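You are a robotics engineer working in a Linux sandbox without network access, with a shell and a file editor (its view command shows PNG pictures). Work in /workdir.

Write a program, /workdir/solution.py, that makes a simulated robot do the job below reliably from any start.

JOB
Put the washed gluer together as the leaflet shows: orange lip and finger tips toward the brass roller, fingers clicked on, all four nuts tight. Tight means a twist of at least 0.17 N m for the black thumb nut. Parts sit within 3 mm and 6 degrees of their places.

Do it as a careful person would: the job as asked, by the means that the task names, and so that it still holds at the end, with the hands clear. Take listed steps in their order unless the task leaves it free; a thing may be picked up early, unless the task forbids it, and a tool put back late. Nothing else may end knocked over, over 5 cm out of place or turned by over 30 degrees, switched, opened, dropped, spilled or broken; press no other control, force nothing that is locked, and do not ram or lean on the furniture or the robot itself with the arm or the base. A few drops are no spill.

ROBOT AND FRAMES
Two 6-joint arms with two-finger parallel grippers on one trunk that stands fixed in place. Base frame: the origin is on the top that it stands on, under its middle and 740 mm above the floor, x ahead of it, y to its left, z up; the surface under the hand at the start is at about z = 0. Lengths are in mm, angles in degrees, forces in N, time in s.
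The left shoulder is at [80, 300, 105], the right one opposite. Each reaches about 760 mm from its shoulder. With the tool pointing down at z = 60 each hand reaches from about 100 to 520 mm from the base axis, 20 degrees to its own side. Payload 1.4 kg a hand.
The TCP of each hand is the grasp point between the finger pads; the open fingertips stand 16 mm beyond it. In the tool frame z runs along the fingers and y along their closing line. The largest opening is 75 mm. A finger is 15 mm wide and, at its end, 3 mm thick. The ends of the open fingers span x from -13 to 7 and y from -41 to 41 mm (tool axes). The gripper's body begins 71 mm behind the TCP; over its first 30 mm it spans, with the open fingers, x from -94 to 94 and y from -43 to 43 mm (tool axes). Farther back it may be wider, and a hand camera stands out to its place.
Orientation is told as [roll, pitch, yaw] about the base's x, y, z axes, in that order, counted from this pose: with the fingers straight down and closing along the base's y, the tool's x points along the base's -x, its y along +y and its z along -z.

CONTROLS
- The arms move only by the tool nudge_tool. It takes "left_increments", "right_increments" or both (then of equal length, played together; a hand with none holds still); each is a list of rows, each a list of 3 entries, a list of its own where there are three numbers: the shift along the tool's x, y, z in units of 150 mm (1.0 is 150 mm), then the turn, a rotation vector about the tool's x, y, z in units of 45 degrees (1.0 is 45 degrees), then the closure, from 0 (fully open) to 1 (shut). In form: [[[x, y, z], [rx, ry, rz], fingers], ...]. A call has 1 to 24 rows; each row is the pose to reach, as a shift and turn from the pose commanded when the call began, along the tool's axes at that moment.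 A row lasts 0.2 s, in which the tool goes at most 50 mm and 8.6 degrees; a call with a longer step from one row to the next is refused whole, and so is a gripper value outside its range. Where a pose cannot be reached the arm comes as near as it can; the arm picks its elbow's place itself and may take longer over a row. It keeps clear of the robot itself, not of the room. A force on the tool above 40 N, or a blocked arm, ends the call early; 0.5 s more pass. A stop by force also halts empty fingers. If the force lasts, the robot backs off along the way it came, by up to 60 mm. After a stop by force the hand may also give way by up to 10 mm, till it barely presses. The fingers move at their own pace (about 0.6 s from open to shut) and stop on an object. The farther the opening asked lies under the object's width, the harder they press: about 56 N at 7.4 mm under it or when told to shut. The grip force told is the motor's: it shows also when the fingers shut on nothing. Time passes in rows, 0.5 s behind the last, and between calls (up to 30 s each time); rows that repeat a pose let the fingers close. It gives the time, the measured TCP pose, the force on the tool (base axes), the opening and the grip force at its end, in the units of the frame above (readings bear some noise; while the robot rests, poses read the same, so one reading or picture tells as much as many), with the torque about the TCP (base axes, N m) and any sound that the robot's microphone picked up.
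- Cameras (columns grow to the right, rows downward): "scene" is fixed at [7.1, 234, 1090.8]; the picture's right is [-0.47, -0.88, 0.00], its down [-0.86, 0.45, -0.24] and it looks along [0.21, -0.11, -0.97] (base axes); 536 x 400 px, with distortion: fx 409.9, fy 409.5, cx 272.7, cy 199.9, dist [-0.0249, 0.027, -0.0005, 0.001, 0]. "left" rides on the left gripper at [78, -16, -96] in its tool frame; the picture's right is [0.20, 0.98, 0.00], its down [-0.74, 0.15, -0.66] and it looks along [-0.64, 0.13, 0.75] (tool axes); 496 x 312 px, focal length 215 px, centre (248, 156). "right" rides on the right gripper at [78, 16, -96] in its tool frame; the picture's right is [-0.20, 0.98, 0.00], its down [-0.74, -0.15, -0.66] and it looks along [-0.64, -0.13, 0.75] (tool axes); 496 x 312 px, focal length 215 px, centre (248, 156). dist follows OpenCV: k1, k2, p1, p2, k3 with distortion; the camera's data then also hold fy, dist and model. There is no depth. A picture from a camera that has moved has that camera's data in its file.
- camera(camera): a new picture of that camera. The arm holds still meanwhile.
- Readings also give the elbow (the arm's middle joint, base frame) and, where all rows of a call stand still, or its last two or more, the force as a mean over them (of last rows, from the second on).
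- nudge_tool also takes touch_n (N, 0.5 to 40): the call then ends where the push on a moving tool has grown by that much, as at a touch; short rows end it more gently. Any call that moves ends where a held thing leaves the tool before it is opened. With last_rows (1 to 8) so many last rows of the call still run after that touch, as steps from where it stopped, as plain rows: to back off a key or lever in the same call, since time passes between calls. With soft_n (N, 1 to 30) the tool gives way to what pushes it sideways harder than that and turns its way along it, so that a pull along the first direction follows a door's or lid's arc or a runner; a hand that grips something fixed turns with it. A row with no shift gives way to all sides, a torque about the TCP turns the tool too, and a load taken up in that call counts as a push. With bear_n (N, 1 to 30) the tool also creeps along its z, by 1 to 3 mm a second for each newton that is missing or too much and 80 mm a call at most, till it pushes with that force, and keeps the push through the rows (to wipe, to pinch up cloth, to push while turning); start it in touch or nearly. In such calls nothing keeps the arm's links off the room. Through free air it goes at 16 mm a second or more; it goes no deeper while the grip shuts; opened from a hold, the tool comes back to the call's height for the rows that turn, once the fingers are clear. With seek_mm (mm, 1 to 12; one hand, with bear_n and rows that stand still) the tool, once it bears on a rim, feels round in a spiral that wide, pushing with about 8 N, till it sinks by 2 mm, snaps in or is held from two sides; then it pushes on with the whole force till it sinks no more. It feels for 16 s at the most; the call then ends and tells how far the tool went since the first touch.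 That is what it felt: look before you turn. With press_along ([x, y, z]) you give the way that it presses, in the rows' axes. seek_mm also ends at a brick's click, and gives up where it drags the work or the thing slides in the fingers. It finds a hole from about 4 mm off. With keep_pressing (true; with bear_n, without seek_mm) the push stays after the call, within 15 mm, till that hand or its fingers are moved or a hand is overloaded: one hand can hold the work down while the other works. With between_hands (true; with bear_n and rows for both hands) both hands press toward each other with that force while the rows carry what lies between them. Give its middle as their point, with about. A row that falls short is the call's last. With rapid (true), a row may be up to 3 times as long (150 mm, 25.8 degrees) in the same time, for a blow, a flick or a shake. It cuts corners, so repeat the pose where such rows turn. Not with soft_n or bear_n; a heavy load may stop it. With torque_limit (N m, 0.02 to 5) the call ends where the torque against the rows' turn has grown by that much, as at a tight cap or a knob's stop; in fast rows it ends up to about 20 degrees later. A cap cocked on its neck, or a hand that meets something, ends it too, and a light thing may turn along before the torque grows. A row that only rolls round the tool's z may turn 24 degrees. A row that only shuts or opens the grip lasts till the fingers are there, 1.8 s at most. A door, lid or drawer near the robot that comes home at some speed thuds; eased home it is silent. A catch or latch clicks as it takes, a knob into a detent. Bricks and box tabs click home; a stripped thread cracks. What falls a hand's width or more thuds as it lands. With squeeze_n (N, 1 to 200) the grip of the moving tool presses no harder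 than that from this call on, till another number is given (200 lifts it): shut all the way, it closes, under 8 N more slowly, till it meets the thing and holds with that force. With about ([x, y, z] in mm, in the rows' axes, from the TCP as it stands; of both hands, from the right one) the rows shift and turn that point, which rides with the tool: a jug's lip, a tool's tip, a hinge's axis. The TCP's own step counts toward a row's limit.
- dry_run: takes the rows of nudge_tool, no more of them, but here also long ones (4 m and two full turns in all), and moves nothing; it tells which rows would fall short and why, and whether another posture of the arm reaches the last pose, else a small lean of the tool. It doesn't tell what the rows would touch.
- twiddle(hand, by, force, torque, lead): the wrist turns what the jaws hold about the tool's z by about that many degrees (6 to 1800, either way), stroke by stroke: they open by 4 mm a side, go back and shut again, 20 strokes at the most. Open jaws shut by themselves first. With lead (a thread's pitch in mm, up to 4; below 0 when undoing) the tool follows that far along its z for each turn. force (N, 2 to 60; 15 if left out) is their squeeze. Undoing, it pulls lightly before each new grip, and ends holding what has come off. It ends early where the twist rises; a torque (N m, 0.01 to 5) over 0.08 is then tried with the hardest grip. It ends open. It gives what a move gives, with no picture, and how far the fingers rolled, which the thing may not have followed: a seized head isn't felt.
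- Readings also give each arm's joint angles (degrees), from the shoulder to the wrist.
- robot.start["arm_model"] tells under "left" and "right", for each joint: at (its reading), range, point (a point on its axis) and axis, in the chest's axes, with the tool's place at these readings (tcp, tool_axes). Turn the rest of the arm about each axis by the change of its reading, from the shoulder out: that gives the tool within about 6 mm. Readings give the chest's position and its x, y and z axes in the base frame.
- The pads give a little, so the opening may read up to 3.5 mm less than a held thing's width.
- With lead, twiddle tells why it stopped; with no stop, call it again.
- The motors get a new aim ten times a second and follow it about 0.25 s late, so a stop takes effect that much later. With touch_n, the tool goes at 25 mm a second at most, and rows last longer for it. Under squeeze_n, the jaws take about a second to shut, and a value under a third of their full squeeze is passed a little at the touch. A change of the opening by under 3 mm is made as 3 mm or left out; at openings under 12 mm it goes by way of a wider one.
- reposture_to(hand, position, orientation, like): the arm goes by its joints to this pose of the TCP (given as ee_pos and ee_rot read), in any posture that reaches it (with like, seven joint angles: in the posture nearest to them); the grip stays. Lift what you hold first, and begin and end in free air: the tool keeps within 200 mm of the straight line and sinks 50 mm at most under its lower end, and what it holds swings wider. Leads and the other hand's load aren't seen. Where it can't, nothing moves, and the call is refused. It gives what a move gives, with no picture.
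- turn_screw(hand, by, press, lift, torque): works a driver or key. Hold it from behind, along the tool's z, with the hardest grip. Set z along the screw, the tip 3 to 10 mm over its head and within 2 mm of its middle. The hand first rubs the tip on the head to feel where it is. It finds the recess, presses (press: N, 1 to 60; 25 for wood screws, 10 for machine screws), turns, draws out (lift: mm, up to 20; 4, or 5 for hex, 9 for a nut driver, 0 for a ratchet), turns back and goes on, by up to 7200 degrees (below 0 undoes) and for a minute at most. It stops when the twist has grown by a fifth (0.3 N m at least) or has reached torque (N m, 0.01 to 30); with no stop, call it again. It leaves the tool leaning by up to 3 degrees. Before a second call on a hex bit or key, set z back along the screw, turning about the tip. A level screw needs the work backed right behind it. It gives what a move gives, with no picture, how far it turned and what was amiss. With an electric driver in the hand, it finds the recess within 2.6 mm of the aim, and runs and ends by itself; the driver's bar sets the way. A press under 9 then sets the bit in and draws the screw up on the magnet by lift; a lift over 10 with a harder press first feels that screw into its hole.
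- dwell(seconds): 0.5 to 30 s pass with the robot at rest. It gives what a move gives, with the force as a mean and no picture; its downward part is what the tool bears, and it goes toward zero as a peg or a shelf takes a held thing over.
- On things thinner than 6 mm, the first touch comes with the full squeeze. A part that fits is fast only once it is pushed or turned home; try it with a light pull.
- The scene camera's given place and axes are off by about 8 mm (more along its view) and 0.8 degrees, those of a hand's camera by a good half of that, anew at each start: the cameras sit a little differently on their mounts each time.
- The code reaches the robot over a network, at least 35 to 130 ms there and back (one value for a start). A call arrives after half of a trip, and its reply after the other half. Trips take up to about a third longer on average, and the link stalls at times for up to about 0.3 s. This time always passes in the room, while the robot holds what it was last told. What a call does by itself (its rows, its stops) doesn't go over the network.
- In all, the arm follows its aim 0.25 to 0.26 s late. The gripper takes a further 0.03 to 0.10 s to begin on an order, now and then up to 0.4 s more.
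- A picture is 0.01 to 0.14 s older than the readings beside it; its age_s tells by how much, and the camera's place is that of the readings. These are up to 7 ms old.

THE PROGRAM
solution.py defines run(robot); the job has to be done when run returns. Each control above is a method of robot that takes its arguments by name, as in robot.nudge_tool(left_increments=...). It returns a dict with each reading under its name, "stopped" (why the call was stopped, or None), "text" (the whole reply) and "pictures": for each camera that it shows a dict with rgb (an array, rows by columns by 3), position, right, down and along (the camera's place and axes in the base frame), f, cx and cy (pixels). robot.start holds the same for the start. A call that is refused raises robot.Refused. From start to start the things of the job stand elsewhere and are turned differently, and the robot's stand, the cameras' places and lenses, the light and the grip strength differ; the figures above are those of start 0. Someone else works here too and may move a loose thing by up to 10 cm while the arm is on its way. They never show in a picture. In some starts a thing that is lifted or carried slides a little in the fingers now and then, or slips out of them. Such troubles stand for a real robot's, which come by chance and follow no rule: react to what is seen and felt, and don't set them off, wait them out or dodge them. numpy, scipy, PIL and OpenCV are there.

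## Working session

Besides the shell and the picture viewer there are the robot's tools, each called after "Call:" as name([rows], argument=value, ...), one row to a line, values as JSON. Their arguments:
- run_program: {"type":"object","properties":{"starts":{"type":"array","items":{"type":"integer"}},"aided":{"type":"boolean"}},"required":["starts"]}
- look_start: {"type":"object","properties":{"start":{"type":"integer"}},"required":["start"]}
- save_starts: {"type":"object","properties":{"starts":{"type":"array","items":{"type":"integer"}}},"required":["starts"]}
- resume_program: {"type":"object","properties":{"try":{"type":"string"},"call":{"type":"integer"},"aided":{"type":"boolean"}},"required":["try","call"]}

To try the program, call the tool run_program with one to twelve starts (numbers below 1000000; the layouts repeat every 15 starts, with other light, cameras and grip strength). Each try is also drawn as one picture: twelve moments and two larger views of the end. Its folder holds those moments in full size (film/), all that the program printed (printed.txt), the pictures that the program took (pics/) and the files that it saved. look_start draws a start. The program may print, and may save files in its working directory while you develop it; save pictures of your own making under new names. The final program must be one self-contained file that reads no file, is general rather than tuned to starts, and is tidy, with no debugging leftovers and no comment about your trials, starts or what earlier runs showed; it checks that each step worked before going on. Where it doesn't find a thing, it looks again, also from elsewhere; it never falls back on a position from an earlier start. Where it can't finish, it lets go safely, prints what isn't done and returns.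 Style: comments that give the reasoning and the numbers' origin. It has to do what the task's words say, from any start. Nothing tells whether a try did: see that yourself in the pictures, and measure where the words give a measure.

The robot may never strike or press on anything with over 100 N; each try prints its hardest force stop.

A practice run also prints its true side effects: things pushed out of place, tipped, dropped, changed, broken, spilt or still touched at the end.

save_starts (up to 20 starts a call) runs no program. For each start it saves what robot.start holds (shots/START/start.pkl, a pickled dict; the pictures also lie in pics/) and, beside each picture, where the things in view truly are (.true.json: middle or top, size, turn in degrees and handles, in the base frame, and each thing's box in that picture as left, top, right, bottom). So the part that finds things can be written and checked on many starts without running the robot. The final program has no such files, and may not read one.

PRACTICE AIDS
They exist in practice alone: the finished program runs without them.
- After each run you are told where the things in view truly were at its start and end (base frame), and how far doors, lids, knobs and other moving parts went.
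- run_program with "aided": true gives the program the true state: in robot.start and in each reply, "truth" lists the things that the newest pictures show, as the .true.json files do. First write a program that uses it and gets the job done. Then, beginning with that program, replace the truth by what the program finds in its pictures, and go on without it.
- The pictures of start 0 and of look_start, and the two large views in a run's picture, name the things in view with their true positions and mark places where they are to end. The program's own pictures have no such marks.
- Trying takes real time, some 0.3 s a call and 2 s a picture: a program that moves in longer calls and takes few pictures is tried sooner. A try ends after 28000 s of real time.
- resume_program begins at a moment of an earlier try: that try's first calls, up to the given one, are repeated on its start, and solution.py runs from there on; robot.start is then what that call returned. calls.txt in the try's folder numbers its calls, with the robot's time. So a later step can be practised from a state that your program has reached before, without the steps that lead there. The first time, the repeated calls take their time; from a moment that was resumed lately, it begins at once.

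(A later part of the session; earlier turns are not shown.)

```bash
cd /workdir; cat src/p5_bench.py
```

```text
# ---------------------------------------------------------------------------------------------
# The bench: what stands where, and how the arms get about
# ---------------------------------------------------------------------------------------------

FOOT, TRUNK, LEAFLET, CRADLE = post_shape(62, 170), post_shape(45, 420), leaflet_shape(), cradle_shape()
# The trunk cannot be flown over, so a part is not put down where a hand would come within 15 mm of it.
BERTH = post_shape(60, 420), np.eye(4)
CRUISE = 135.0  # clears the studs, the tallest thing of the kit, while the arms are not yet calibrated


class Bench:
    def __init__(self, robot):
        self.robot = robot
        self.arms = [Arm(robot, "left"), Arm(robot, "right")]
        self.frame = None  # the gluer frame's pose
        self.sightings = {}  # for each view, the frame in the tool's axes and a weight matrix
        self.fixtures = [(FOOT, shift(*arm.foot)) for arm in self.arms] + [(TRUNK, np.eye(4))]
        # Until the leaflet is found, the hands keep out of all the room behind the frame.
        self.leaflet = [(LEAFLET, shift(440, y)) for y in (-130, 230)]
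        self.parts = []
        self.last_seen = {}  # for each kind, where a part of it went missing
        self.bare = None  # a top view of the table, for finding a spot to put something down

    def screens(self):
        return self.leaflet + ([] if self.frame is None else [(FRAME, self.frame)])

    def obstacles(self, without=()):
        return self.fixtures + self.screens() + [(part.shape, part.pose) for part in self.parts
                                                 if part.pose is not None and part not in without]

    def assembly(self, but=None):
        return [(part.shape, part.pose) for part in self.parts if part.seat is not None and part.kind is not but]

    # Getting about

    def bodies(self, arm, tool, opening=None):
        held = [] if arm.held is None else [(arm.held.shape, tool @ arm.held.in_hand)]
        return hand_bodies(tool, arm.opening if opening is None else opening) + held

    def way_is_free(self, arm, a, b, margins):
        """Whether the way by the joints keeps off what is known, and above the loose parts, which may be moved.

        margins: the room that it needs at its start, on the way and at its end
        """
        obstacles = self.obstacles()
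        count = int(max(gap(arm.pose_at(a), arm.pose_at(b))[0] / 15, abs(a - b).max() / 5)) + 1
        for k in range(count + 1):
            bodies = self.bodies(arm, arm.pose_at(a + (b - a) * k / count))
            margin = min(margins[0] + 2 * k, margins[1], margins[2] + 2 * (count - k))
            if lowest(bodies) < 42 or clearance(bodies, obstacles, 12.0) < margin:
                return False
        return True

    def robot_allows(self, arm, path):
        """Asks the robot whether a list of joint angles keeps clear of its own body."""
        path = path[::-(1 + len(path) // 24)][::-1]
        text = self.robot.dry_run(**arm.rows([arm.forward(arm.aim_for(q))[0] for q in path]))["text"]
        note('dry', text[:200]) if "fall short" in text else None  # dbg
        return "fall short" not in text

    def column(self, arm, q):
        """Joint angles from q upward in steps of 15 mm, as far as the arm gets without touching anything."""
        column, obstacles = [q], self.obstacles()
        margin = min(2, clearance(self.bodies(arm, arm.pose_at(q)), obstacles) - 0.5)
        for height in range(15, 215, 15):
            higher = arm.lifted(q, height)
            if higher is None or clearance(self.bodies(arm, arm.pose_at(higher)), obstacles) < margin:
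                break
            column.append(higher)
        return column

    def travel(self, arm, q):
        """Takes the arm to these joint angles: up, across at the lowest level that is free, and down."""
        columns = [self.column(arm, end) for end in (arm.goal, q)]
        heights = [np.array([arm.pose_at(each)[2, 3] for each in column]) for column in columns]
        levels = sorted({tuple(min(len(z) - 1, int((z < level).sum())) for z in heights)
                         for level in range(0, 420, 15)})
        # Beside a tall thing no height gives 12 mm of room. The way then starts or ends with what there is, and
        # stays low, so that a part that slips does not fall far. Failing that, the highest way is the safest.
        start, end = (max(clearance(self.bodies(arm, arm.pose_at(each)), self.obstacles(), 14.0) for each in column)
                      for column in columns)
        ways = [(level, (start - 2, 12, max(0.4, end - 2)), False) for level in levels]
        ways += [(level, (start - 4, 0.4, 0.4), detour) for detour in (False, True) for level in levels[:-5:-1]]
        for (i, j), margins, detour in ways:
            up, down = columns[0][:i + 1], columns[1][j::-1]
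            stops = [up[-1], down[0]]
            if detour:  # the arm swings round and rolls the hand while it is bent as when parked
                stops[1:1] = [np.r_[stop[0], self.parked(arm)[1:5], stop[5]] for stop in stops]
            if all(self.way_is_free(arm, a, b, margins) for a, b in zip(stops, stops[1:])):
                across = [each for a, b in zip(stops, stops[1:]) for each in arm.eased(a, b)]
                if self.robot_allows(arm, up + across + down):
                    if not arm.aim_known:
                        arm.follow(up)
                        arm.renew_aim()
                        up = up[-1:]
                    note('  DETOUR') if detour else None  # dbg
                    return arm.follow(up[1:] + across + down[1:])
        raise Trouble("there is no free way")

    def viewpoint(self, arm, point, distance, yaws=(0, 45, -45, 90, -90), leans=(0, 10, 20, 30, 40), floor=60):
        """Joint angles that show a point in the half of the picture that the fingers leave free."""
        in_tool = moved(arm.mount, np.array([0, -0.27, 0.96]) * distance)
        obstacles = self.obstacles()
        for yaw in yaws:
            for lean in leans:
                tool = shift(*point) @ tool_pose((0, 0, 0), arm.bearing_of(point) + yaw, lean) @ shift(*-in_tool)
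                q, bodies = arm.joints_for(tool, spare=4), self.bodies(arm, tool)
                if q is not None and lowest(bodies) > floor and clearance(bodies, obstacles, 15.0) >= 15:
                    return q
        return None

    def look_from(self, arm, q):
        """A picture taken at these joint angles, or None if the arm cannot get there."""
        if q is None:
            return None
        try:
            self.travel(arm, q)
        except Trouble:
            return None
        return arm.picture()

    def look_at(self, arm, point, distance, **limits):
        return self.look_from(arm, self.viewpoint(arm, point, distance, **limits))

    def parked(self, arm):
        return arm.needs(tool_pose(arm.foot + [250, arm.sign * 60, 185], arm.sign * 14, 15))

    def park(self, arm):
        if abs(self.parked(arm) - arm.goal).max() > 5:
            self.travel(arm, self.parked(arm))

    def make_room(self, arm):
        for other in self.arms:
            if other is not arm:
                self.park(other)

    # Calibration

    def adjust(self):
        """Refines the arms' errors and the frame's pose so that they explain all sightings of the frame."""
        # Joints are off by degrees, links and feet by millimetres; the frame lies flat on the table.
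        spread = np.r_[np.radians([2.0] * 6), sigmas((1.5, 0.7, 1.5), 0.3), sigmas((2, 2, 4), (0.5, 0.7, 0.5))]
        prior = np.r_[spread, spread, 1e3, 1e3, 1e3] ** -2.0
        for _ in range(3):
            H, g = np.diag(prior), -prior * np.r_[self.arms[0].errors, self.arms[1].errors, 0, 0, 0]
            for view, (seen, weight) in self.sightings.items():
                arm = view.arm
                back, J = inv(arm.pose_at(view.q)), np.zeros((6, 39))
                first = 18 * self.arms.index(arm)
                J[:, first:first + 18] = np.c_[arm.forward(view.q + arm.offsets)[1], np.eye(6),
                                               adjoint(back @ shift(*arm.foot))]
                J[:, 36:] = -adjoint(back @ self.frame)[:, [0, 1, 5]]
                error = untwist(back @ self.frame @ inv(seen))
                weight = weight / (1 + error @ weight @ error / 100)
                H, g = H + J.T @ weight @ J, g + J.T @ weight @ error
            step = np.linalg.solve(H, g)
            for k, arm in enumerate(self.arms):
                arm.set_errors(arm.errors + step[18 * k:18 * k + 18])
            self.frame = self.frame @ twist([step[36], step[37], 0, 0, 0, step[38]])

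    def sight_frame(self, view, guesses, tilts=(0,), reach=20):
        """Looks for the frame round the guesses, allowing for a camera that is off by the tilts."""
        view.arm.mount_camera(view)
        self.sightings.pop(view, None)
        best = Fit(None)
        for guess in guesses:
            poses = [about(view.tool[:3, 3], turn(a, b)) @ guess @ turn(yaw=yaw)
                     for a in tilts for b in tilts for yaw in tilts]
            for pose in view.slide(FRAME, poses, reach, count=4):
                fit = view.fit(FRAME, pose, sigmas(15, 5), view.tool, reaches=(8, 8, 6, 6, 5, 4, 3, 2, 1.5, 1.5))
                if fit.count > 200 and fit.share > best.share:
                    best = fit
            if best.share > 0.8:
                break
        note('frame', view.arm.side, best.share, best.count, '' if self.frame is None or best.pose is None else untwist(inv(self.frame) @ best.pose) * U)  # dbg
        if best.share < 0.7:  # a wrong place gives about 0.6, the right one 0.85
            return False
        if self.frame is None:
            self.frame = shift(*best.pose[:2, 3]) @ turn(yaw=yaw_of(best.pose))
        noise = inv(best.information + np.diag(sigmas(20, 10) ** -2.0)) + np.diag(sigmas(0.3, 0.08) ** 2)
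        self.sightings[view] = inv(view.tool) @ best.pose, inv(noise)
        return True

    def move_frame(self, pose):
        """Takes note that the frame, which stands loose, has been shifted with all that is in it."""
        pose = shift(*pose[:2, 3]) @ turn(yaw=yaw_of(pose))
        for part in self.parts:
            if part.seat is not None:
                part.pose = pose @ inv(self.frame) @ part.pose
        self.frame = pose

    def calibrate(self, arm):
        """Looks at the frame from many postures, which shows the errors of the arm's readings."""
        unsure = (-5, 0, 5), 36
        for point in ((330, 0, 0), (330, 150, 0), (330, -150, 0)):
            view = self.look_at(arm, point if self.frame is None else self.frame[:3, 3], 330, floor=CRUISE)
            if view is not None and arm.calibrate_camera():
                arm.mount_camera(view)
                known = [] if self.frame is None else [self.frame]
                if self.sight_frame(view, known + frame_guesses(view), *unsure):
                    break
        else:
            raise Trouble("the frame was not found")
        views = [view]
        for x, y, distance, yaw, lean in ((0, 40, 300, 45, 10), (-30, 60, 270, 85, 0), (0, 0, 260, 20, 35),
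                                          (30, -20, 260, -10, 10), (0, 0, 300, -45, 15), (-40, 50, 280, -85, 0),
                                          (-20, -40, 270, -60, 30), (0, 70, 260, 0, 0)):
            self.adjust()
            view = self.look_at(arm, moved(self.frame, (x, arm.sign * y, 20)), distance, yaws=(yaw, 0.6 * yaw),
                                leans=range(lean, 45, 8), floor=CRUISE - 10)
            if view is not None:
                views.append(view)
                self.sight_frame(view, [self.frame]) or self.sight_frame(view, [self.frame], *unsure)
        self.adjust()
        return views

    def survey(self, arm):
        """Pictures of the table in a fan round the arm's foot; each shows a strip 170 mm wide and 500 mm long."""
        views = []
        for bearing in (50, 30, 10, -10, -30, -48, -65):
            yaw = arm.sign * bearing
            q = arm.joints_for(tool_pose(arm.foot + moved(turn(yaw=yaw), (260, 0, 80)), yaw - arm.sign * 90, -10))
            view = None if q is None else self.look_from(arm, arm.lifted(q, 80))
            views += [view] if view else []
        return views

    def begin(self):
        """Calibrates the arms, and finds the leaflet and the parts in the pictures taken on the way."""
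        for arm in self.arms:
            arm.follow(arm.eased(arm.goal, arm.lifted(arm.goal, 70)))
            arm.renew_aim()
        views = []
        for arm in self.arms:
            views += self.calibrate(arm) + self.survey(arm)
            self.park(arm)
        for _ in range(2):  # now that the errors are roughly known, a wrong first fit can be put right
            for view in views:
                self.sight_frame(view, [self.frame], reach=8)
            self.adjust()
        self.sightings.clear()
        for view in views:
            view.arm.mount_camera(view)
        note('errors', *[arm.errors * np.r_[[57.3] * 6, U, U] for arm in self.arms], untwist(self.frame) * U)  # dbg
        self.bare = Overhead(views, 0)
        self.leaflet = [(LEAFLET, pose) for pose in self.bare.leaflet(self.frame)] or self.leaflet
        for kind in KINDS:
            self.take_stock(kind, views)
        self.fixtures += [(CRADLE, part.pose) for part in self.parts if part.kind in (BRASS_ROLLER, BLACK_ROLLER)]

    # Finding the parts

    def missing(self, kind):
        return kind.count - sum(part.kind.upright is kind for part in self.parts)

    def lose(self, part, pose):
        self.parts.remove(part)
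        self.last_seen[part.kind.upright] = pose[:3, 3]

    def take_stock(self, kind, views, fallen=False):
        """Adds those parts of a kind that the views show and that are not yet known."""
        taken = [body for body in self.obstacles() if body[0] not in (CRADLE, STRIP.shape)]  # these two bear parts

        def best(found):
            kept, covered = [], self.bare.footprint(taken)
            for score, part in sorted(found, key=lambda item: -item[0]):
                own = self.bare.footprint([(part.shape, part.pose)])
                if (own & covered).sum() < 0.3 * own.sum():
                    kept.append((score, part))
                    covered |= own
            note('stock', kind.name, *[f'{s:.2f}{getattr(p.kind, "label", "")}@{p.pose[0, 3]:.0f},{p.pose[1, 3]:.0f},{p.pose[2, 3]:.0f},{yaw_of(p.pose):.0f}/{tilt_of(p.pose):.0f}' for s, p in kept[:self.missing(kind) + 1]])  # dbg
            return kept[:self.missing(kind)]

        def find(side, lies):
            return search(side, views, taken, self.screens(), lies)

        if fallen:
            found = [each for side in kind.sides() for each in find(side, side.flat())]
            if sum(score > 0.8 for score, _ in best(found)) < self.missing(kind):
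                found += [each for side in kind.sides() for each in find(side, side.propped())]
        else:
            found = find(kind, [[shift(z=z)] for z in kind.rests])
        for score, part in best(found):
            if score > kind.least:
                part.fallen = fallen
                self.parts.append(part)

    def look_round(self, kind, point):
        """Looks for missing parts of a kind near a point, and failing that on the whole table."""
        views = []
        for arm in sorted(self.arms, key=lambda arm: norm(point[:2] - arm.foot[:2])):
            self.make_room(arm)
            for dx, dy, yaw in ((0, 0, 0), (0, 0, 70), (0, 0, -70), (-70, 0, 0), (70, 0, 0), (0, -80, 0), (0, 80, 0)):
                view = self.look_at(arm, np.array([point[0] + dx, point[1] + dy, 0]), 250 + kind.shape.radius / 2,
                                    yaws=(yaw,) if yaw else (0, 45, -45, 90, -90), leans=(-10, 0, 10, 20, 30))
                views += [view] if view else []
            if len(views) > 2:
                break
        if views:
            self.take_stock(kind, views, fallen=True)
        if self.missing(kind):
            views = []
            for arm in self.arms:
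                self.make_room(arm)
                views += self.survey(arm)
            self.take_stock(kind, views, fallen=True)


def frame_guesses(view):
    """Poses round the largest blue patch on the table, the likeliest first."""
    redder, bluer, _ = view.colour.transpose(2, 0, 1)
    mask = cv2.morphologyEx(((bluer > 0.22) & (redder < 0.05)).astype(np.uint8), cv2.MORPH_OPEN, np.ones((5, 5)))
    points = view.on_plane(np.argwhere(mask)[:, ::-1], BASE_TOP)
    points = points[norm(points, axis=1) < 560]
    if len(points) < 2000:
        return []
    x, y, _ = np.percentile(points, (5, 95), axis=0).mean(0)
    offsets = [(dx, dy, yaw) for dx in range(-60, 61, 20) for dy in range(-60, 61, 20) for yaw in range(-30, 31, 10)]
    offsets.sort(key=lambda o: np.hypot(o[0], o[1]) + 3 * abs(o[2]))
    return [shift(x + dx, y + dy) @ turn(yaw=yaw) for dx, dy, yaw in offsets[:60]]
```

```bash
cd /workdir; cat src/p7_handling.py
```

```text
# ---------------------------------------------------------------------------------------------
# Picking up and putting in
# ---------------------------------------------------------------------------------------------

# Offsets (mm) to try when a part does not go in; the fits leave about 0.5 mm each way.
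SEARCH = [(0, 0), (0, 0), (0, 0.8), (0, -0.8), (0.8, 0), (-0.8, 0), (0, 1.6), (0, -1.6), (0.9, 0.9), (-0.9, -0.9),
          (0.9, -0.9), (-0.9, 0.9), (1.6, 0), (-1.6, 0)]
SEARCH_TIPPED = [(x, 0) for x in (0, 0.8, -0.8, 1.6, -1.6, 0, 2.4, -2.4)]  # tipping has taken care of y
PADS = (1.6, 0, 9)  # the middle of the fingertips' hold, in the tool's axes


class Handler:
    def __init__(self, bench):
        self.bench = bench

    # Measuring

    def see_frame(self, view, extra=()):
        """The frame's pose in the axes of this picture, in which the arm's remaining errors cancel."""
        bench = self.bench

        def fit_from(start, sigma, anchor, expected=None):
            others = [(shape, start @ inv(bench.frame) @ pose) for shape, pose in bench.assembly()] + list(extra)
            return view.fit(FRAME, start, sigma, anchor, others, (5, 4, 3, 2, 1.5, 1.5), expected)

        # The calibrated arm is still off by a millimetre or two, enough for a single fit to catch on wrong edges.
        fit = max((fit_from(shift(*offset) @ bench.frame, sigmas(1.5, 0.3), view.tool, bench.frame)
                   for offset in grid(2, 2, view.tool[:3, :3].T)),
                  key=lambda each: each.share - 0.01 * gap(view.tool, each.pose @ inv(bench.frame) @ view.tool)[0])
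        note('  frame', fit.share, fit.count, untwist(inv(view.tool) @ fit.pose @ inv(bench.frame) @ view.tool) * U)  # dbg
        if fit.share > 0.65 or fit.count < 80:
            return fit.pose
        # It stands loose, so it may have been shifted.
        starts = view.sweep(FRAME, [bench.frame @ turn(yaw=yaw) for yaw in range(-20, 21, 2)], grid(100, 2.5), count=6)
        wide = max((fit_from(start, sigmas((5, 5, 1.5), (0.3, 0.3, 2)), start) for start in starts),
                   key=lambda each: each.share * (each.count > 80))
        note('  WIDE frame', wide.share, wide.count, untwist(inv(bench.frame) @ wide.pose) * U)  # dbg
        if wide.share > max(0.7, fit.share + 0.15):
            if gap(wide.pose, bench.frame)[0] > 4:
                bench.move_frame(wide.pose)
            return wide.pose
        if fit.share < 0.45:
            raise Trouble("the frame is not where it was")
        return fit.pose

    def see_lying(self, view, part, reach):
        """Refines the pose of a loose part."""
        kind, before, others, guesses = part.kind, part.pose, self.bench.obstacles([part]), [part.pose]
        if is_flat(part.pose):
            rest = min((*kind.rests, kind.floor), key=lambda z: abs(z - part.pose[2, 3]))
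            # The arm may be 3 mm higher or lower than it reads; only a large part's size in the picture shows that.
            guesses = [shift(*part.pose[:2, 3], rest + z) @ turn(yaw=yaw_of(part.pose))
                       for z in ((-3, -1.5, 0, 1.5) if kind.shape.radius > 60 else (0,))]
        fit = lying(view, kind, guesses, 12 if part.fallen else reach, reach, others)
        note('  lying', fit.share, fit.likeness, fit.count, untwist(inv(part.pose) @ fit.pose) * U)  # dbg
        if kind.toppled and (part.fallen or fit.likeness < 0.6):
            # Its sides look much alike: from close by, the right one wins by 0.06 or more.
            bar = max(0.7, fit.likeness + 0.04)
            spots = [shift(*fit.pose[:2, 3]) @ turn(yaw=yaw_of(fit.pose) + yaw) for yaw in (0, 180)]
            for side in kind.sides():
                for poses in side.flat() + (side.propped() if kind.upright is FINGER else []):
                    guesses = [spot @ pose for spot in spots for pose in poses]
                    other = lying(view, side, guesses, 12, min(90, side.unsure), others)
                    note('  side', getattr(side, 'label', 'up'), other.likeness, tilt_of(other.pose)) if other.likeness > bar - 0.15 else None  # dbg
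                    stable = is_flat(other.pose) or clearance([(side.shape, other.pose)], others) < 4
                    if stable and other.likeness > bar:
                        fit, part.kind, bar = other, side, other.likeness
        if fit.likeness < 0.5:
            self.bench.lose(part, part.pose)
            raise Trouble("it is not where it was")
        part.pose = fit.pose
        if part.kind is not kind or gap(part.pose, before)[1] > 20:
            raise Trouble("it lies otherwise than it seemed")

    def see_held(self, view, part):
        """Finds a held part's place in the hand. Flat pads leave it free to slide in x and z and to swing about y."""
        expected = view.tool @ part.grasped
        sight = view.tool @ shift(*PADS) @ turn(pitch=-35)  # its z is the camera's line of sight
        # Blur changes a small part's size by 1 to 3 %, so its distance is trusted to the grasp, not to the picture.
        sigma = sigmas((1, 0.3, 0.2), (0.5, 1, 0.5))
        fit = view.fit(part.shape, view.tool @ part.in_hand, sigma, sight, expected=expected)
        for swing, slide in ((15, 9), (50, 24)):
            angles = grid(swing, min(4, np.degrees(2 / part.shape.radius)), [[1]])[:, 0]
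            swung = [view.tool @ about(PADS, turn(pitch=angle)) @ inv(view.tool) @ expected for angle in angles]
            starts = view.sweep(part.shape, swung, grid(slide, 1.0, view.tool[:3, [0, 2]].T), count=5)
            slid = max((view.fit(part.shape, start, sigmas((3, 0.3, 1.5), (0.7, 4, 0.7)), sight, expected=expected)
                        for start in starts), key=lambda each: each.share)
            note('  held', 'SLID' if slid.share > max(0.6, fit.share + 0.1) else '', '%.0f/%.0f' % (100 * fit.share, 100 * slid.share), untwist(inv(sight) @ (slid if slid.share > max(0.6, fit.share + 0.1) else fit).pose @ inv(expected) @ sight) * U)  # dbg
            if slid.share > max(0.6, fit.share + 0.1):
                fit, part.grasped = slid, inv(view.tool) @ slid.pose
            if fit.share > 0.6:  # the right place gives 0.7 or more
                break
        part.in_hand = inv(view.tool) @ fit.pose
        return fit.share > 0.5

    def see_seat(self, view, part, seat):
        """The pose of a part's seat in the axes of this picture."""
        held = [(part.shape, view.tool @ part.in_hand if part.pose is None else part.pose)]
        frame = self.see_frame(view, held)
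        if part.kind is FINGER:  # the peg bar has 0.8 mm of play, which the pegs share
            bar = frame @ PEG_BAR.seats[0]
            others = held + [(FRAME, frame)] + self.bench.assembly(but=PEG_BAR)
            fit = view.fit(PEG_BAR.shape, bar, sigmas((0.5, 0.8, 0.4), (0.2, 0.5, 0.2)), others=others)
            note('  pegs', fit.share, fit.count, untwist(inv(bar) @ fit.pose) * U)  # dbg
            frame = fit.pose @ inv(PEG_BAR.seats[0])
        return frame @ seat

    def see_fitted(self, view, part):
        """A part's seat in the axes of this picture, and how high over it the part stands (None if it is not there)."""
        target = self.see_seat(view, part, part.seat)
        others = [(FRAME, target @ inv(part.seat))] + self.bench.assembly(but=part.kind)
        fits = [view.fit(part.shape, raised(target, z), sigmas((0.5, 0.5, 2), 0.7), others=others)
                for z in range(0, 25, 3)]
        fit = max(fits, key=lambda each: each.share - 0.005 * abs(each.pose[2, 3] - target[2, 3]))
        note('  fitted', fit.share, fit.count, fit.pose[2, 3] - target[2, 3])  # dbg
        return target, fit.pose[2, 3] - target[2, 3] if fit.share > 0.55 else None

    def see_loose(self, view, part, reach):
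        """Refines the pose of a part that is to be picked up, be it from the table or from the frame."""
        if part.seat is None:
            return self.see_lying(view, part, reach)
        target, height = self.see_fitted(view, part)
        if height is None:
            self.bench.lose(part, part.pose)
            raise Trouble("it is not in the frame")
        part.pose = raised(target, height)

    def height_seen(self, arm, part, limit):
        """How high a part stands over its seat (infinite if it is not there). Over `limit`, more views are asked."""
        least = np.inf
        for yaw in (None, 0, 60, -60):
            view = arm.picture() if yaw is None else self.bench.look_at(arm, part.pose[:3, 3], 190, yaws=(yaw,))
            height = None if view is None else self.see_fitted(view, part)[1]
            least = least if height is None else min(least, height)
            if least < limit:
                break
        return least

    # Picking up

    def pick(self, part, grip):
        bench, arm, kind = self.bench, grip.arm, part.kind
        hover, slack = grip.access(part)
        bench.make_room(arm)
        bench.travel(arm, arm.needs(raised(part.pose @ grip.tool, hover)))
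        arm.set_grip(grip.width + slack)
        self.see_loose(arm.picture(), part, 7)
        arm.go(raised(part.pose @ grip.tool, 6))
        self.see_loose(arm.picture(), part, 3)
        arm.straight(part.pose @ grip.tool, step=3, push=0.7)  # without the push, friction leaves it 1.4 mm short
        note('  at grasp', arm.lag)  # dbg
        arm.set_grip(0)
        note('  closed', arm.opening, arm.lag, DEV['reply'][arm.side + '_finger_force'])  # dbg
        if not grip.width - 4 < arm.opening < grip.width + 3:
            raise Trouble("the fingers did not get hold of it")
        # The pads centre the part and square it up.
        miss = untwist(inv(arm.pose) @ part.pose @ grip.tool)
        part.in_hand = part.grasped = twist(miss * [1, 0, 1, 0, 1, 0]) @ inv(grip.tool)
        if part.seat is None:
            part.taken_from = part.pose
        arm.held, arm.stop, part.pose, part.seat, part.width = part, "", None, None, grip.width
        arm.weight, arm.load_point = kind.weight, moved(part.in_hand, part.shape.centre)
        arm.go(raised(arm.pose_at(arm.goal), hover), tolerance=1.2)
        note('  lifted', arm.weight, arm.opening)  # dbg
        self.look_at_held(arm)

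    def look_at_held(self, arm):
        view = arm.picture()
        if not self.see_held(view, arm.held):
            raise Trouble("it does not sit in the fingers as it should")
        return view

    # Putting down

    def let_go(self, arm, pose, rise):
        part = arm.held
        arm.relax(0.0)
        arm.set_grip(part.width + RELEASE_GAP)
        arm.held, part.pose, arm.load_point = None, pose, np.zeros(3)
        note('  released', arm.lag)  # dbg
        arm.rise(rise)

    def lower_onto_table(self, arm, pose):
        part = arm.held
        self.bench.travel(arm, arm.needs(raised(pose, HOVER) @ inv(part.in_hand)))
        self.see_held(arm.picture(), part)
        arm.go(raised(pose, 8) @ inv(part.in_hand))
        arm.straight(raised(pose, -3) @ inv(part.in_hand), step=3)
        note('  down', arm.lag)  # dbg

    def put_down(self, arm, pose):
        self.lower_onto_table(arm, pose)
        self.let_go(arm, shift(*(arm.pose @ arm.held.in_hand)[:2, 3], pose[2, 3]) @ turn(yaw=yaw_of(pose)), HOVER)

    def tumble(self, arm, pose):
        """Stands a toppled part on an edge and draws the fingers out lengthwise. A look has to show how it fell."""
        part = arm.held
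        self.lower_onto_table(arm, pose)
        self.let_go(arm, pose, 0)
        self.bench.lose(part, pose)
        arm.straight(arm.pose_at(arm.goal) @ shift(z=-25), step=3)
        arm.rise(HOVER)

    # Putting in

    def line_up(self, arm, seat, offset):
        """Brings the held part to an offset from its seat, and gives the seat's pose as this arm sees it."""
        part, target = arm.held, self.bench.frame @ seat
        for _ in range(3):
            arm.go(target @ offset @ inv(part.in_hand), tolerance=1.2)
            view = self.look_at_held(arm)
            target = self.see_seat(view, part, seat)
            distance, angle = gap(target @ offset, view.tool @ part.in_hand)
            note('  line up', untwist(inv(target @ offset) @ view.tool @ part.in_hand) * U)  # dbg
            if distance < 3 and angle < 1.5:
                break
        return target

    def height_over(self, arm, target):
        return (inv(target) @ arm.pose @ arm.held.in_hand)[2, 3]

    def tipped_way(self, arm, seat):
        """Offsets from the seat that get a part between walls which leave under 1 mm of play and have no lead-in.

        Tipped, its low side goes in while the other is 10 mm higher. Slid against the low side's wall, it has all
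        its play at the other side, which then comes down.
        """
        part, kind, obstacles = arm.held, arm.held.kind, self.bench.obstacles()
        steps = [(-4, kind.entry + 10, 1), (-4, kind.ledge - 0.5, 1), (3.5, kind.ledge - 0.5, 1),
                 (2.5, kind.ledge - 6, 0), (0, kind.ledge - 6, 0)]  # toward the low side, height, share of the tip
        ways = []
        for end in SIGNS:
            for side in SIGNS if kind.tip[1] else (0,):
                tip = np.multiply(kind.tip, (-end, side))
                way = [shift(kind.aside + side * toward, end * toward, z) @ turn(*share * tip)
                       for toward, z, share in steps]
                tools = [self.bench.frame @ seat @ offset @ inv(part.in_hand) for offset in way]
                joints = [arm.joints_for(tool, arm.goal) for tool in tools]
                if all(q is not None for q in joints):
                    room = min(clearance(hand_bodies(tool, arm.opening), obstacles, 4.0) for tool in tools)
                    ways.append((min(arm.spare(q) for q in joints) + 3 * room, way))
                    note('  way', end, side, room, min(arm.spare(q) for q in joints))  # dbg
        if not ways:
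            raise Trouble("it is out of reach")
        return max(ways, key=lambda each: each[0])[1]

    def tip_in(self, arm, target, way):
        """Follows a tipped way; gives up where the low side catches, since pressing would swing it in the fingers."""
        log = []  # dbg
        for offset in way[1:]:
            arm.straight(target @ offset @ inv(arm.held.in_hand), step=2.5)
            if self.height_over(arm, target) > arm.held.kind.ledge + 2:
                arm.shake()
            log.append('%.1f,%.1f,%.1f,%.1f,%.1f,%.1f' % tuple(untwist(inv(target) @ arm.pose @ arm.held.in_hand) * U))  # dbg
            if self.height_over(arm, target) > arm.held.kind.ledge + 2:
                note('  end first CAUGHT', *log)  # dbg
                return False
        note('  end first', *log)  # dbg
        return True

    def sink(self, arm, target):
        """Lowers the held part onto its seat with a few newtons, shaking it where it is held up."""
        stalls, height = 0, self.height_over(arm, target)
        log = []  # dbg
        while stalls < 3 and height > 1.0:
            # The arm yields 2 mm to a newton, so 9 mm of lead press with 4.5 N at most.
            goal = max(height - 9, -3)
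            arm.straight(raised(target, goal) @ inv(arm.held.in_hand), step=3, push=1.5 * stalls, shake=stalls > 0)
            before, height = height, self.height_over(arm, target)
            stalls = 0 if height < before - 5 else stalls + 1
            log.append('%.1f,%.1f,%.1f' % tuple(untwist(inv(target) @ arm.pose @ arm.held.in_hand)[:3]))  # dbg
        note('  sink', *log)  # dbg
        return height

    def feel_along(self, arm, target, height):
        """Slides a part that stands on its peg to and fro along the line of sight, where its place is least sure."""
        along = arm.pose[:3, 0] * [1, 1, 0]
        log = []  # dbg
        for reach in (4, -5, 6, 0):
            pose = shift(*along / norm(along) * reach) @ raised(target, height)
            arm.straight(pose @ inv(arm.held.in_hand), step=1, push=1.5)
            log.append('%.1f,%.1f,%.1f' % tuple(untwist(inv(target) @ arm.pose @ arm.held.in_hand)[:3]))  # dbg
            if self.height_over(arm, target) < height - 2:
                break
        note('  feel', *log)  # dbg
        return self.sink(arm, target)

    def click_on(self, arm, most):
        """Presses a finger onto its peg, harder and harder till it snaps."""
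        force = 4.0
        while force < most and not arm.snapped:
            force += 3
            arm.follow([arm.goal] * 2, push=force)
        note('  push', force, arm.snapped)  # dbg
        for force in np.arange(force, 0, -4):
            arm.follow([arm.goal], push=force)

    def press_home(self, arm, part):
        """Clicks a finger that stands loose on its peg, with the fingertips on its top to either side of the hole."""
        arm.set_grip(6)
        top = raised(self.see_seat(arm.picture(), part, part.seat), 13.7)[:3, 3]
        tool = arm.pose_at(arm.goal)
        corner = min(moved(tool, [(-3.8, 0, 16), (7, 0, 16)]), key=lambda point: point[2])
        tool = shift(*top - corner) @ tool
        arm.go(raised(tool, 7), tolerance=0.6)
        arm.straight(raised(tool, -1), step=2)
        self.click_on(arm, 34)  # short of the 40 N at which the robot stops itself
        arm.relax(0.0)
        arm.rise(part.kind.entry + 14)

    def approach(self, arm, seat):
        """Carries the held part to just above its guides."""
        bench, part = self.bench, arm.held
        offset = shift(seat[0, 0] * part.kind.aside, 0, part.kind.entry + 14)

        def goal():
            return arm.needs(bench.frame @ seat @ offset @ inv(part.in_hand))

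        # Before it goes down among the posts, a look shows whether it has slid or the frame has been shifted.
        column = bench.column(arm, goal())
        above = next((q for q in column if lowest(bench.bodies(arm, arm.pose_at(q))) > STUD_TOP + 10), column[-1])
        if above is not column[0]:
            bench.travel(arm, above)
            view = self.look_at_held(arm)
            self.see_frame(view, [(part.shape, view.tool @ part.in_hand)])
        bench.travel(arm, goal())
        self.line_up(arm, seat, offset)

    def insert(self, arm, seat):
        """Lowers the held part into its guides till it is felt to be down, or heard to click."""
        part, kind = arm.held, arm.held.kind
        self.approach(arm, seat)
        for dx, dy in SEARCH_TIPPED if kind.ledge else SEARCH:
            way = self.tipped_way(arm, seat) if kind.ledge else [shift(z=kind.entry + 4.5)]
            target = shift(dx, dy) @ self.line_up(arm, seat, way[0])
            arm.go(target @ way[0] @ inv(part.in_hand), tolerance=0.8 if kind.ledge else 0.5)
            if kind.ledge and not self.tip_in(arm, target, way):
                continue
            height = self.sink(arm, target)
            if kind is FINGER and height > 3.5 and not arm.snapped:
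                height = self.feel_along(arm, target, height)
            if kind is FINGER and height < 4:
                self.click_on(arm, 25)  # harder, and it slides in the fingertips
            if height < kind.proud + 2 or kind is FINGER and arm.snapped:  # caught on a rim, it is 3.6 mm high or more
                return
            arm.straight(raised(target, kind.entry + 4) @ inv(part.in_hand), step=4)
        raise Trouble("it does not go in")

    def put_in(self, arm, seat):
        part, kind = arm.held, arm.held.kind
        arm.snapped = False
        try:
            self.insert(arm, seat)
        except Trouble:
            if not (kind is FINGER and arm.snapped):  # lifted after its click, a finger would take the peg bar along
                raise
        part.seat = seat
        self.let_go(arm, raised(self.bench.frame @ seat, kind.proud), kind.entry + 14)
        if kind is FINGER:
            for _ in range(2):
                with suppress(Trouble):
                    if not arm.snapped:
                        self.press_home(arm, part)
            part.fitted = arm.snapped
        else:
            part.fitted = self.height_seen(arm, part, kind.proud + 3) < kind.proud + 3
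        self.see_fitted(arm.picture(), part) if kind is FINGER else None  # dbg
        if not part.fitted:
            raise Trouble("it does not sit in its place")

    def empty_hand(self, arm, places):
        """After trouble: finds out whether the hand still holds its part, and if so puts it down at the next place."""
        part = arm.held
        if part:
            arm.relax(part.kind.weight)
            if "left the tool" in arm.stop or abs(arm.opening - part.width) > 4:
                self.bench.lose(part, arm.pose @ part.in_hand)
                arm.held, arm.load_point = None, np.zeros(3)
        arm.stop = ""
        if arm.held:
            place = next(places, None)
            if place is None:
                raise Trouble("there is no place to put it down")
            self.put_down(arm, place)
        elif arm.grip == 0:
            arm.relax(0.0)
            arm.set_grip(arm.opening + RELEASE_GAP)

    def set_down_here(self, arm):
        """The last resort: lowers the held part till something bears it, and lets go. A look has to find it again."""
        part = arm.held
        for _ in range(40):
            arm.straight(raised(arm.pose_at(arm.goal), -6), step=3)
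            if arm.lag[2] > 6:
                break
        self.let_go(arm, arm.pose @ part.in_hand, HOVER)
        self.bench.lose(part, part.pose)
```

```bash
cd /workdir; cat src/p6_plans.py src/p8_nuts.py src/p9_job.py; cat /tmp/bash_jobs.1000/d07ecadad590/stdout | tail -n 20 | cut -c1-300 | grep -v "^    "
```

```text
# ---------------------------------------------------------------------------------------------
# Choosing grips
# ---------------------------------------------------------------------------------------------

PICK_GAP, RELEASE_GAP, STROKE_GAP = 12.0, 6.0, 9.0  # by how much the fingers stand wider than the part
HOVER = 45.0  # the fingertips then clear the tallest loose part
NUT_HOVER = 22.0  # and then a nut that stands at the top of its thread


class Grip:
    """A way of holding a part: the arm, and the tool's pose in the part's axes."""

    def __init__(self, arm, kind, hold, tips, yaw, lean, slack=PICK_GAP):
        self.arm, self.kind, self.width, self.tips, self.lean, self.slack = arm, kind, hold.width, tips, lean, slack
        yaw += 90 * (hold.across == "x")
        self.key = arm.side, tips, yaw, lean
        # A fingertip is 10.8 mm wide, with its middle at (1.6, 0, 16) in the tool's axes.
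        corner = 5.4 * abs(np.sin(np.radians(lean)))
        self.tool = shift(*tips) @ tool_pose((0, 0, corner), yaw, lean) @ shift(-1.6, 0, -16)

    def access(self, part):
        """From how high a part is approached, and with how much wider fingers: there is less room in the frame."""
        return (HOVER, self.slack) if part.seat is None else (part.kind.entry + 14, RELEASE_GAP)

    def cost(self, pose, rise, slack, obstacles):
        """How awkward it is to hold the part at this pose and to lift it by `rise`; infinite if it cannot be done."""
        tool = pose @ self.tool
        low = self.arm.joints_for(tool, spare=2.5)
        high = None if low is None else self.arm.joints_for(raised(tool, rise), low, spare=2.5)
        if high is None:
            return np.inf
        opening = min(OPEN, self.width + slack)
        hand = hand_bodies(tool, opening)
        if lowest(hand[:2]) < -4 or lowest(hand[2:]) < 2:  # only the fingertips may press on the table, with 2 N
            return np.inf
        room = min(clearance(hand_bodies(raised(tool, height), opening), obstacles, 6.0)
                   for height in np.linspace(0, rise, 4))
        if room < 0.5:
            return np.inf
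        spare = min(self.arm.spare(low), self.arm.spare(high))
        far = norm(tool[:2, 3] - self.arm.foot[:2])  # a stretched arm is softer, a folded one meets its own foot
        off_centre = (2 * norm(self.tips[:2]) / self.kind.shape.radius) ** 2
        return (self.lean / 25) ** 2 + 4 / spare + 1 / room + (far / 450) ** 4 + (150 / far) ** 4 + off_centre


class Plan:
    """One move of a part: the grip, the pose at which it ends, and whether that is to "seat", "rest" or "tumble" it."""

    def __init__(self, cost, part, grip, target, purpose):
        self.cost, self.part, self.grip, self.target, self.purpose = cost, part, grip, target, purpose


def cheapest(plans):
    if not plans:
        raise Trouble("there is no way to take it there")
    return min(plans, key=lambda plan: plan.cost)


class Planner:
    def __init__(self, bench):
        self.bench = bench

    def grips(self, kind, cramped=False):
        """The usual grips; for a cramped spot, more of them, with the fingers opened less."""
        holds = [kind.hold, kind.spare] if cramped and kind.spare else [kind.hold]
        yaws = range(0, 360, 180 if kind.period else 45)
        leans, slack = (range(-56, 57, 7), RELEASE_GAP) if cramped else (range(-42, 43, 7), PICK_GAP)
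        return [Grip(arm, kind, hold, tips, yaw, lean, slack)
                for arm in self.bench.arms for hold in holds for tips in hold.tips for yaw in yaws for lean in leans]

    def starts(self, parts):
        """The ways to pick up one of these like parts, as (cost, part, grip), the best first."""
        for cramped in (False, True):
            starts = [(grip.cost(part.pose, *grip.access(part), self.bench.obstacles([part])), part, grip)
                      for part in parts for grip in self.grips(part.kind, cramped) if grip.key not in part.refused]
            starts = sorted((start for start in starts if start[0] < np.inf), key=lambda start: start[0])
            if starts:
                break
        return starts

    def next_move(self, kind, seat):
        """The best way to get one of the loose parts of a kind to its seat, or else toward it."""
        bench = self.bench
        loose = [part for part in bench.parts if part.kind.upright is kind and not part.fitted]
        astray = [part for part in loose if part.seat is not None]  # what stands in the frame comes first
        fallen = [part for part in loose if part.kind is not kind or kind is FINGER and not is_flat(part.pose)]
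        if fallen and not astray:
            return self.toward_upright(fallen[0])
        starts = self.starts(astray or loose)
        if kind is PLATE:
            # On the bare table, the fingertips get only its 4 mm of thickness, and the least slide drops it.
            # On its strip they reach past it.
            deep = [start for start in starts if start[2].tips[2] < -5]
            if not deep and not astray:
                on_strip = [part.pose @ shift(z=10) for part in bench.parts if part.kind is STRIP]
                with suppress(Trouble):
                    return self.toward(starts, on_strip, "rest")
            starts = deep or starts
        return self.toward(starts, [bench.frame @ seat], "seat")

    def toward(self, starts, places, purpose):
        """The best move from one of the starts to one of the places, or to a stop on the way there."""
        if not starts or not places:
            raise Trouble("there is no way to take it there")
        kind, endings = starts[0][1].kind, {}
        poses = [place @ each for place in places for each in kind.turns()]
        obstacles = self.bench.obstacles([part for _, part, _ in starts if part.seat is not None or kind.count == 1])
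        rise = kind.entry + 14 if purpose == "seat" else HOVER
        for grip in self.grips(kind):
            cost, k = min((grip.cost(pose, rise, RELEASE_GAP, obstacles), k) for k, pose in enumerate(poses))
            if cost < np.inf:
                endings[grip.key] = cost, poses[k], grip
        plans = [Plan(cost + endings[grip.key][0], part, grip, endings[grip.key][1], purpose)
                 for cost, part, grip in starts if grip.key in endings]
        # From a hand that leans far, the camera sees the seat too flatly: a stop on the way is better.
        steep = [plan for plan in plans if abs(plan.grip.lean) <= 21 or purpose == "rest"]
        final_grips = [grip for _, _, grip in sorted(endings.values(), key=lambda ending: ending[0])
                       if abs(grip.lean) <= 21 or not plans]
        return cheapest(steep or self.relays(starts, final_grips) or plans)

    def relays(self, starts, final_grips):
        """Moves to spots on the table from which one of the first of the final grips can take the part on."""
        plans = []
        final_grips = [grip for grip in final_grips if grip.tips[2] + grip.kind.floor > -5][:3]
        for cost, part, grip in starts[:6] if final_grips else ():
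            obstacles = self.bench.obstacles([part]) + [BERTH]
            for pose in self.free_poses(part, (grip.arm, final_grips[0].arm)):
                total = cost + grip.cost(pose, HOVER, RELEASE_GAP, obstacles)
                if total < np.inf:
                    total += min(each.cost(pose, HOVER, PICK_GAP, obstacles) for each in final_grips)
                if total < np.inf:
                    plans.append(Plan(total, part, grip, pose, "rest"))
                if len(plans) > 11:
                    return plans
        return plans

    def toward_upright(self, part):
        """A move that tumbles a toppled part onto its next side, or else lays it flat where there is room for that."""
        kind, starts, obstacles, plans = part.kind, self.starts([part]), self.bench.obstacles([part]) + [BERTH], []

        def suits(grip):
            if kind is kind.upright:
                return grip.lean == 0
            return lowest(hand_bodies(kind.tumble @ grip.tool, grip.width)[2:]) > 2

        if kind is not kind.upright and is_flat(part.pose):
            for cost, _, grip in [start for start in starts if suits(start[2])][:4]:
                for spot in self.free_poses(part, [grip.arm]):
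                    total = cost + grip.cost(spot @ kind.tumble, HOVER, RELEASE_GAP, obstacles)
                    plans += [Plan(total, part, grip, spot @ kind.tumble, "tumble")] if total < np.inf else []
        next_grips = [grip for grip in self.grips(kind) if starts and grip.arm is starts[0][2].arm and suits(grip)]
        return cheapest(plans or self.relays(starts, next_grips))

    def free_poses(self, part, arms):
        """Poses of the part on bare table, the handiest for these arms first."""
        bench, top = self.bench, self.bench.bare
        gone = top.footprint([(each.shape, each.first_pose) for each in bench.parts], 12)
        free = (cv2.medianBlur(top.bare.astype(np.uint8), 5) | gone) > top.footprint(bench.obstacles([part]))
        poses = []
        for yaw in range(0, 360, 20):
            under, round_it = (top.cover(free, top.stencil(part.shape, yaw, grow)) for grow in (10, 30))
            for row, column in np.argwhere(under[::10, ::10] > 0.999) * 10:
                point = top.CORNER + top.CELL * np.array([row, column])
                far = [norm(point - arm.foot[:2]) for arm in arms]
                if point[0] > 130 and min(far) > 180:
                    pose = shift(*point, part.kind.floor) @ turn(yaw=yaw)
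                    poses.append((max(far) - 300 * round_it[row, column], pose))
        return [pose for _, pose in sorted(poses, key=lambda item: item[0])[:250]]

    def resting_places(self, arm):
        """Where this arm can put down what it holds: best where it came from."""
        part, obstacles = arm.held, self.bench.obstacles()
        for pose in ([] if part.taken_from is None else [part.taken_from]) + self.free_poses(part, [arm]):
            tool = pose @ inv(part.in_hand)
            if (all(arm.joints_for(raised(tool, height)) is not None for height in (-3, HOVER))
                    and clearance(hand_bodies(tool, part.width + RELEASE_GAP), obstacles) > 0):
                yield pose

    def strokes(self, nut):
        """The grip that turns a nut the farthest at a time, and its yaws, clockwise in steps of 10 degrees."""
        obstacles, centre, ways = self.bench.obstacles([nut]), (self.bench.frame @ nut.seat)[:3, 3], []
        for arm in self.bench.arms:
            for lean in range(-21, 22, 7):
                grip, yaws = Grip(arm, NUT, NUT.hold, (0, 0, 3.5), 0, lean), []
                for yaw in arm.bearing_of(centre) + np.arange(170, -171, -10):
                    tool = shift(*centre) @ turn(yaw=yaw) @ grip.tool
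                    free = (all(arm.joints_for(raised(tool, height), spare=3) is not None for height in (0, NUT_HOVER))
                            and clearance(hand_bodies(tool, grip.width + STROKE_GAP), obstacles) > 2)
                    yaws = yaws[-17:] + [yaw] if free else []
                    ways.append((len(yaws) - abs(lean) / 7 - 6 * (grip.key in nut.refused), grip, yaws))
        _, grip, yaws = max(ways, key=lambda way: way[0])
        if len(yaws) < 4:
            raise Trouble("it is out of reach")
        return grip, yaws
# ---------------------------------------------------------------------------------------------
# Tightening a thumb nut
# ---------------------------------------------------------------------------------------------

PITCH = 1.0
# Twists (N m) beyond the arm's own friction, whose reading scatters by 0.05. The job asks for 0.17.
SNUG, TIGHT = 0.15, 0.3


class NutTurner:
    """Turns a nut clockwise on its stud, stroke by stroke. The hand may lean, so the whole arm takes part."""

    def __init__(self, handler, nut, grip, yaws):
        self.handler, self.bench, self.nut, self.grip, self.arm = handler, handler.bench, nut, grip, grip.arm
        self.first, self.last, self.yaw = yaws[0], yaws[-1], yaws[0]
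        self.centre, self.height = (self.bench.frame @ nut.seat)[:3, 3], NUT.proud
        self.idle = 0.0  # what the arm reads as twist with empty fingers

    def tool(self, yaw, height):
        return shift(*self.centre) @ shift(z=height) @ turn(yaw=yaw) @ self.grip.tool

    def swing(self, yaw, push=0.0):
        """Swings the hand about the stud, and gives the twist that it then meets."""
        path = [self.arm.goal]
        for each in np.linspace(self.yaw, yaw, int(abs(yaw - self.yaw) / 7.5) + 2)[1:]:
            path.append(self.arm.needs(self.tool(each, self.height), path[-1]))
        self.arm.follow(path[1:], push)
        self.yaw = yaw
        return self.arm.torque - self.idle

    def take_up(self):
        """Brings the open fingers round the nut."""
        arm = self.arm
        self.bench.make_room(arm)
        self.bench.travel(arm, arm.needs(self.tool(self.first, NUT_HOVER)))
        arm.set_grip(self.grip.width + STROKE_GAP)
        arm.go(self.tool(self.first, NUT_HOVER))
        target, height = self.handler.see_fitted(arm.picture(), self.nut)
        self.centre = target[:3, 3]
        if height is None:
            if self.handler.height_seen(arm, self.nut, 25) > 25:
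                self.bench.lose(self.nut, self.nut.pose)
            raise Trouble("it is not seen on its stud")
        self.height = np.clip(height, 0, NUT.proud)
        arm.go(self.tool(self.first, self.height))
        self.idle = np.median([self.swing(yaw) for yaw in np.linspace(self.first, self.last, 6)[1:]])
        note('  idle', self.idle, self.first - self.last)  # dbg

    def stroke(self, squeeze, step, enough):
        """Turns the nut in steps till `enough` says so of the twists met, and lets go. Gives these twists."""
        arm, twists = self.arm, []
        self.swing(self.first)
        lag = arm.lag  # dbg
        if norm(arm.lag) > 1.5:  # while the fingers hold the nut, the commanded pose creeps by a millimetre or so
            arm.correct_aim()
        note('  back', lag, arm.lag, arm.q - arm.goal)  # dbg
        arm.set_grip(0, squeeze)
        if abs(arm.opening - self.grip.width) > 4:
            raise Trouble("the fingers did not get hold of it")
        while self.yaw > self.last and not enough(np.array(twists)):
            yaw = max(self.last, self.yaw - step)
            self.height = max(0.0, self.height - PITCH * (self.yaw - yaw) / 360)
            twists.append(self.swing(yaw, push=1.5))  # the push makes the thread start
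        note('  stroke', squeeze, '%.1f' % self.height, *['%.0f' % (100 * t) for t in twists])  # dbg
        arm.follow([arm.q])  # unwinds the arm, which would spring round when the fingers open
        arm.set_grip(self.grip.width + STROKE_GAP)
        return np.array(twists)

    def tighten(self):
        def snug(twists):
            return (twists > SNUG).any()

        def tight(twists):
            return (twists > TIGHT).sum() > 1

        self.take_up()
        self.arm.aim_known = False
        # The thread may take a turn to start, and the height is seen to within 2 mm.
        for _ in range(int((self.height + 4) / PITCH * 360 / (self.first - self.last)) + 2):
            # A squeeze of 40 N slips at about 0.4 N m, so it cannot overdo it. But pads that slip far work their way
            # off the nut, so the steps get short near the end.
            if snug(self.stroke(40, 60 if self.height > 1.5 else 20, snug)):
                if tight(self.stroke(200, 4, lambda twists: tight(twists) or len(twists) > 8 and not snug(twists))):
                    self.arm.rise(NUT_HOVER)
                    if self.handler.height_seen(self.arm, self.nut, 2.5) > 2.5:
                        raise Trouble("it binds before it is down")
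                    self.nut.tight, self.nut.pose = True, self.bench.frame @ self.nut.seat
                    return
        raise Trouble("it does not come tight")
# ---------------------------------------------------------------------------------------------
# The job
# ---------------------------------------------------------------------------------------------

# The leaflet's order. Each part drops in from above and is in the way of those before it.
ORDER = PAN, BRONZE_BEARING, BRASS_ROLLER, WIPER, PEG_BAR, FINGER, NYLON_BEARING, BLACK_ROLLER, CAP, NUT, PLATE
MOVES = 24  # for one seat, counting stops on the way and tries that fail


class Job:
    def __init__(self, robot):
        self.bench = Bench(robot)
        self.planner, self.handler = Planner(self.bench), Handler(self.bench)
        self.troubles = Trouble, robot.Refused
        self.arm = self.bench.arms[0]  # the one that worked last

    def part_in(self, seat):
        return next((part for part in self.bench.parts if part.fitted and gap(part.seat, seat)[0] < 1), None)

    def find_again(self, kind, seat):
        """Looks for missing parts: one that got away over its seat may have dropped into it."""
        bench = self.bench
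        point = bench.last_seen.get(kind, bench.frame[:3, 3])
        if kind in bench.last_seen and norm((point - (bench.frame @ seat)[:3, 3])[:2]) < 20:
            part = Part(kind, bench.frame @ seat)
            part.seat, part.taken_from = seat, None
            height = self.handler.height_seen(self.arm, part, kind.proud + 3)
            if height < 25:
                part.fitted = height < kind.proud + 3 and kind is not FINGER  # a finger still needs its click
                bench.parts.append(part)
        if bench.missing(kind):
            bench.look_round(kind, point)

    def check_strip(self):
        """Makes sure of the strip's place before the feed plate is put on it."""
        bench = self.bench
        if bench.missing(STRIP):
            bench.look_round(STRIP, next(part for part in bench.parts if part.kind is PLATE).pose[:3, 3])
        for strip in [part for part in bench.parts if part.kind is STRIP]:
            arm = min(bench.arms, key=lambda arm: norm(strip.pose[:3, 3] - arm.foot))
            bench.make_room(arm)
            if view := bench.look_at(arm, strip.pose[:3, 3], 230):
                self.handler.see_lying(view, strip, 7)

    def move(self, kind, seat):
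        """Takes a part of this kind to the seat, or a step toward it."""
        bench, handler = self.bench, self.handler
        if bench.missing(kind):
            self.find_again(kind, seat)
            if self.part_in(seat):
                return
        loose = [part for part in bench.parts if part.kind.upright is kind and part.seat is None]
        if kind is PLATE and loose and loose[0].pose[2, 3] < 3:
            self.check_strip()
        try:
            plan = self.planner.next_move(kind, seat)
        except Trouble:
            for part in bench.parts:
                part.refused.clear()  # a grip that failed once is better than none
            for part in loose:
                bench.lose(part, part.pose)  # it may have been seen wrongly from afar
            raise
        note('==', kind.name, plan.grip.key, plan.purpose == 'seat', plan.purpose, getattr(plan.part.kind, 'label', ''), untwist(plan.target) * U)  # dbg
        self.arm, seat = plan.grip.arm, inv(bench.frame) @ plan.target
        plan.part.refused.add(plan.grip.key)  # till it has worked
        handler.pick(plan.part, plan.grip)
        if plan.purpose == "seat":
            handler.put_in(self.arm, seat)
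        elif plan.purpose == "rest":
            handler.put_down(self.arm, plan.target)
        else:
            handler.tumble(self.arm, plan.target)
        plan.part.refused.clear()

    def empty_hands(self):
        for arm in self.bench.arms:
            places = self.planner.resting_places(arm)
            for _ in range(4):
                note('TROUBLE in recovery', arm.stop) if _ else None  # dbg
                with suppress(*self.troubles):
                    self.handler.empty_hand(arm, places)
                    break
            if arm.held:
                self.handler.set_down_here(arm)

    def check_frame(self):
        view = self.bench.look_at(self.arm, moved(self.bench.frame, (0, 0, 40)), 260)
        if view is not None:
            self.handler.see_frame(view)

    def fill(self, kind, seat):
        """Works on one seat till its part is in, and tight if it is a nut."""
        reason = "it took too many moves"
        troubles = 0
        for _ in range(MOVES):
            part = self.part_in(seat)
            try:
                if troubles > 1:  # perhaps the frame has been shifted
                    troubles = 0
                    self.check_frame()
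                if part is None:
                    self.move(kind, seat)
                elif kind is NUT and not part.tight:
                    grip, yaws = self.planner.strokes(part)
                    note('== turn nut', grip.key, True)  # dbg
                    self.arm = grip.arm
                    part.refused.add(grip.key)  # another try gets another grip
                    NutTurner(self.handler, part, grip, yaws).tighten()
                else:
                    return
            except self.troubles as trouble:
                note('TROUBLE', trouble)  # dbg
                reason, troubles = str(trouble).split(";")[0], troubles + 1
                print(f"Setback with the {kind.name}: {reason}.")
                self.empty_hands()
        raise Trouble(f"{kind.name}: {reason}")

    def withdraw(self):
        for arm in self.bench.arms:
            try:
                if arm.held:
                    self.handler.set_down_here(arm)
                self.bench.park(arm)
            except self.troubles:
                with suppress(*self.troubles):
                    arm.rise(60)


def run(robot):
    job = Job(robot)
    DEV['world'] = lambda: dict(frame=job.bench.frame, parts=[(p.kind.name + getattr(p.kind, 'label', ''), p.pose, p.in_hand, p.seat is not None) for p in job.bench.parts], leaflet=[p for _, p in job.bench.leaflet])  # dbg
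    steps = [(kind, seat) for kind in ORDER for seat in kind.seats]
    try:
        job.bench.begin()
        while steps:
            checkpoint(job, len(steps))  # dbg
            job.fill(*steps[0])
            steps.pop(0)
        print("The gluer is put together.")
    except Exception as trouble:  # whatever has gone wrong, the hands have to let go and withdraw
        note('CRASH', __import__('traceback').format_exc()) if not isinstance(trouble, job.troubles) else None  # dbg
        # Later parts would shut out the one that is missing, so the work ends here.
        print(f"Stopped ({trouble}). Not done:", ", ".join(kind.name for kind, _ in steps))
    job.withdraw()
if __name__=='__main__':
```

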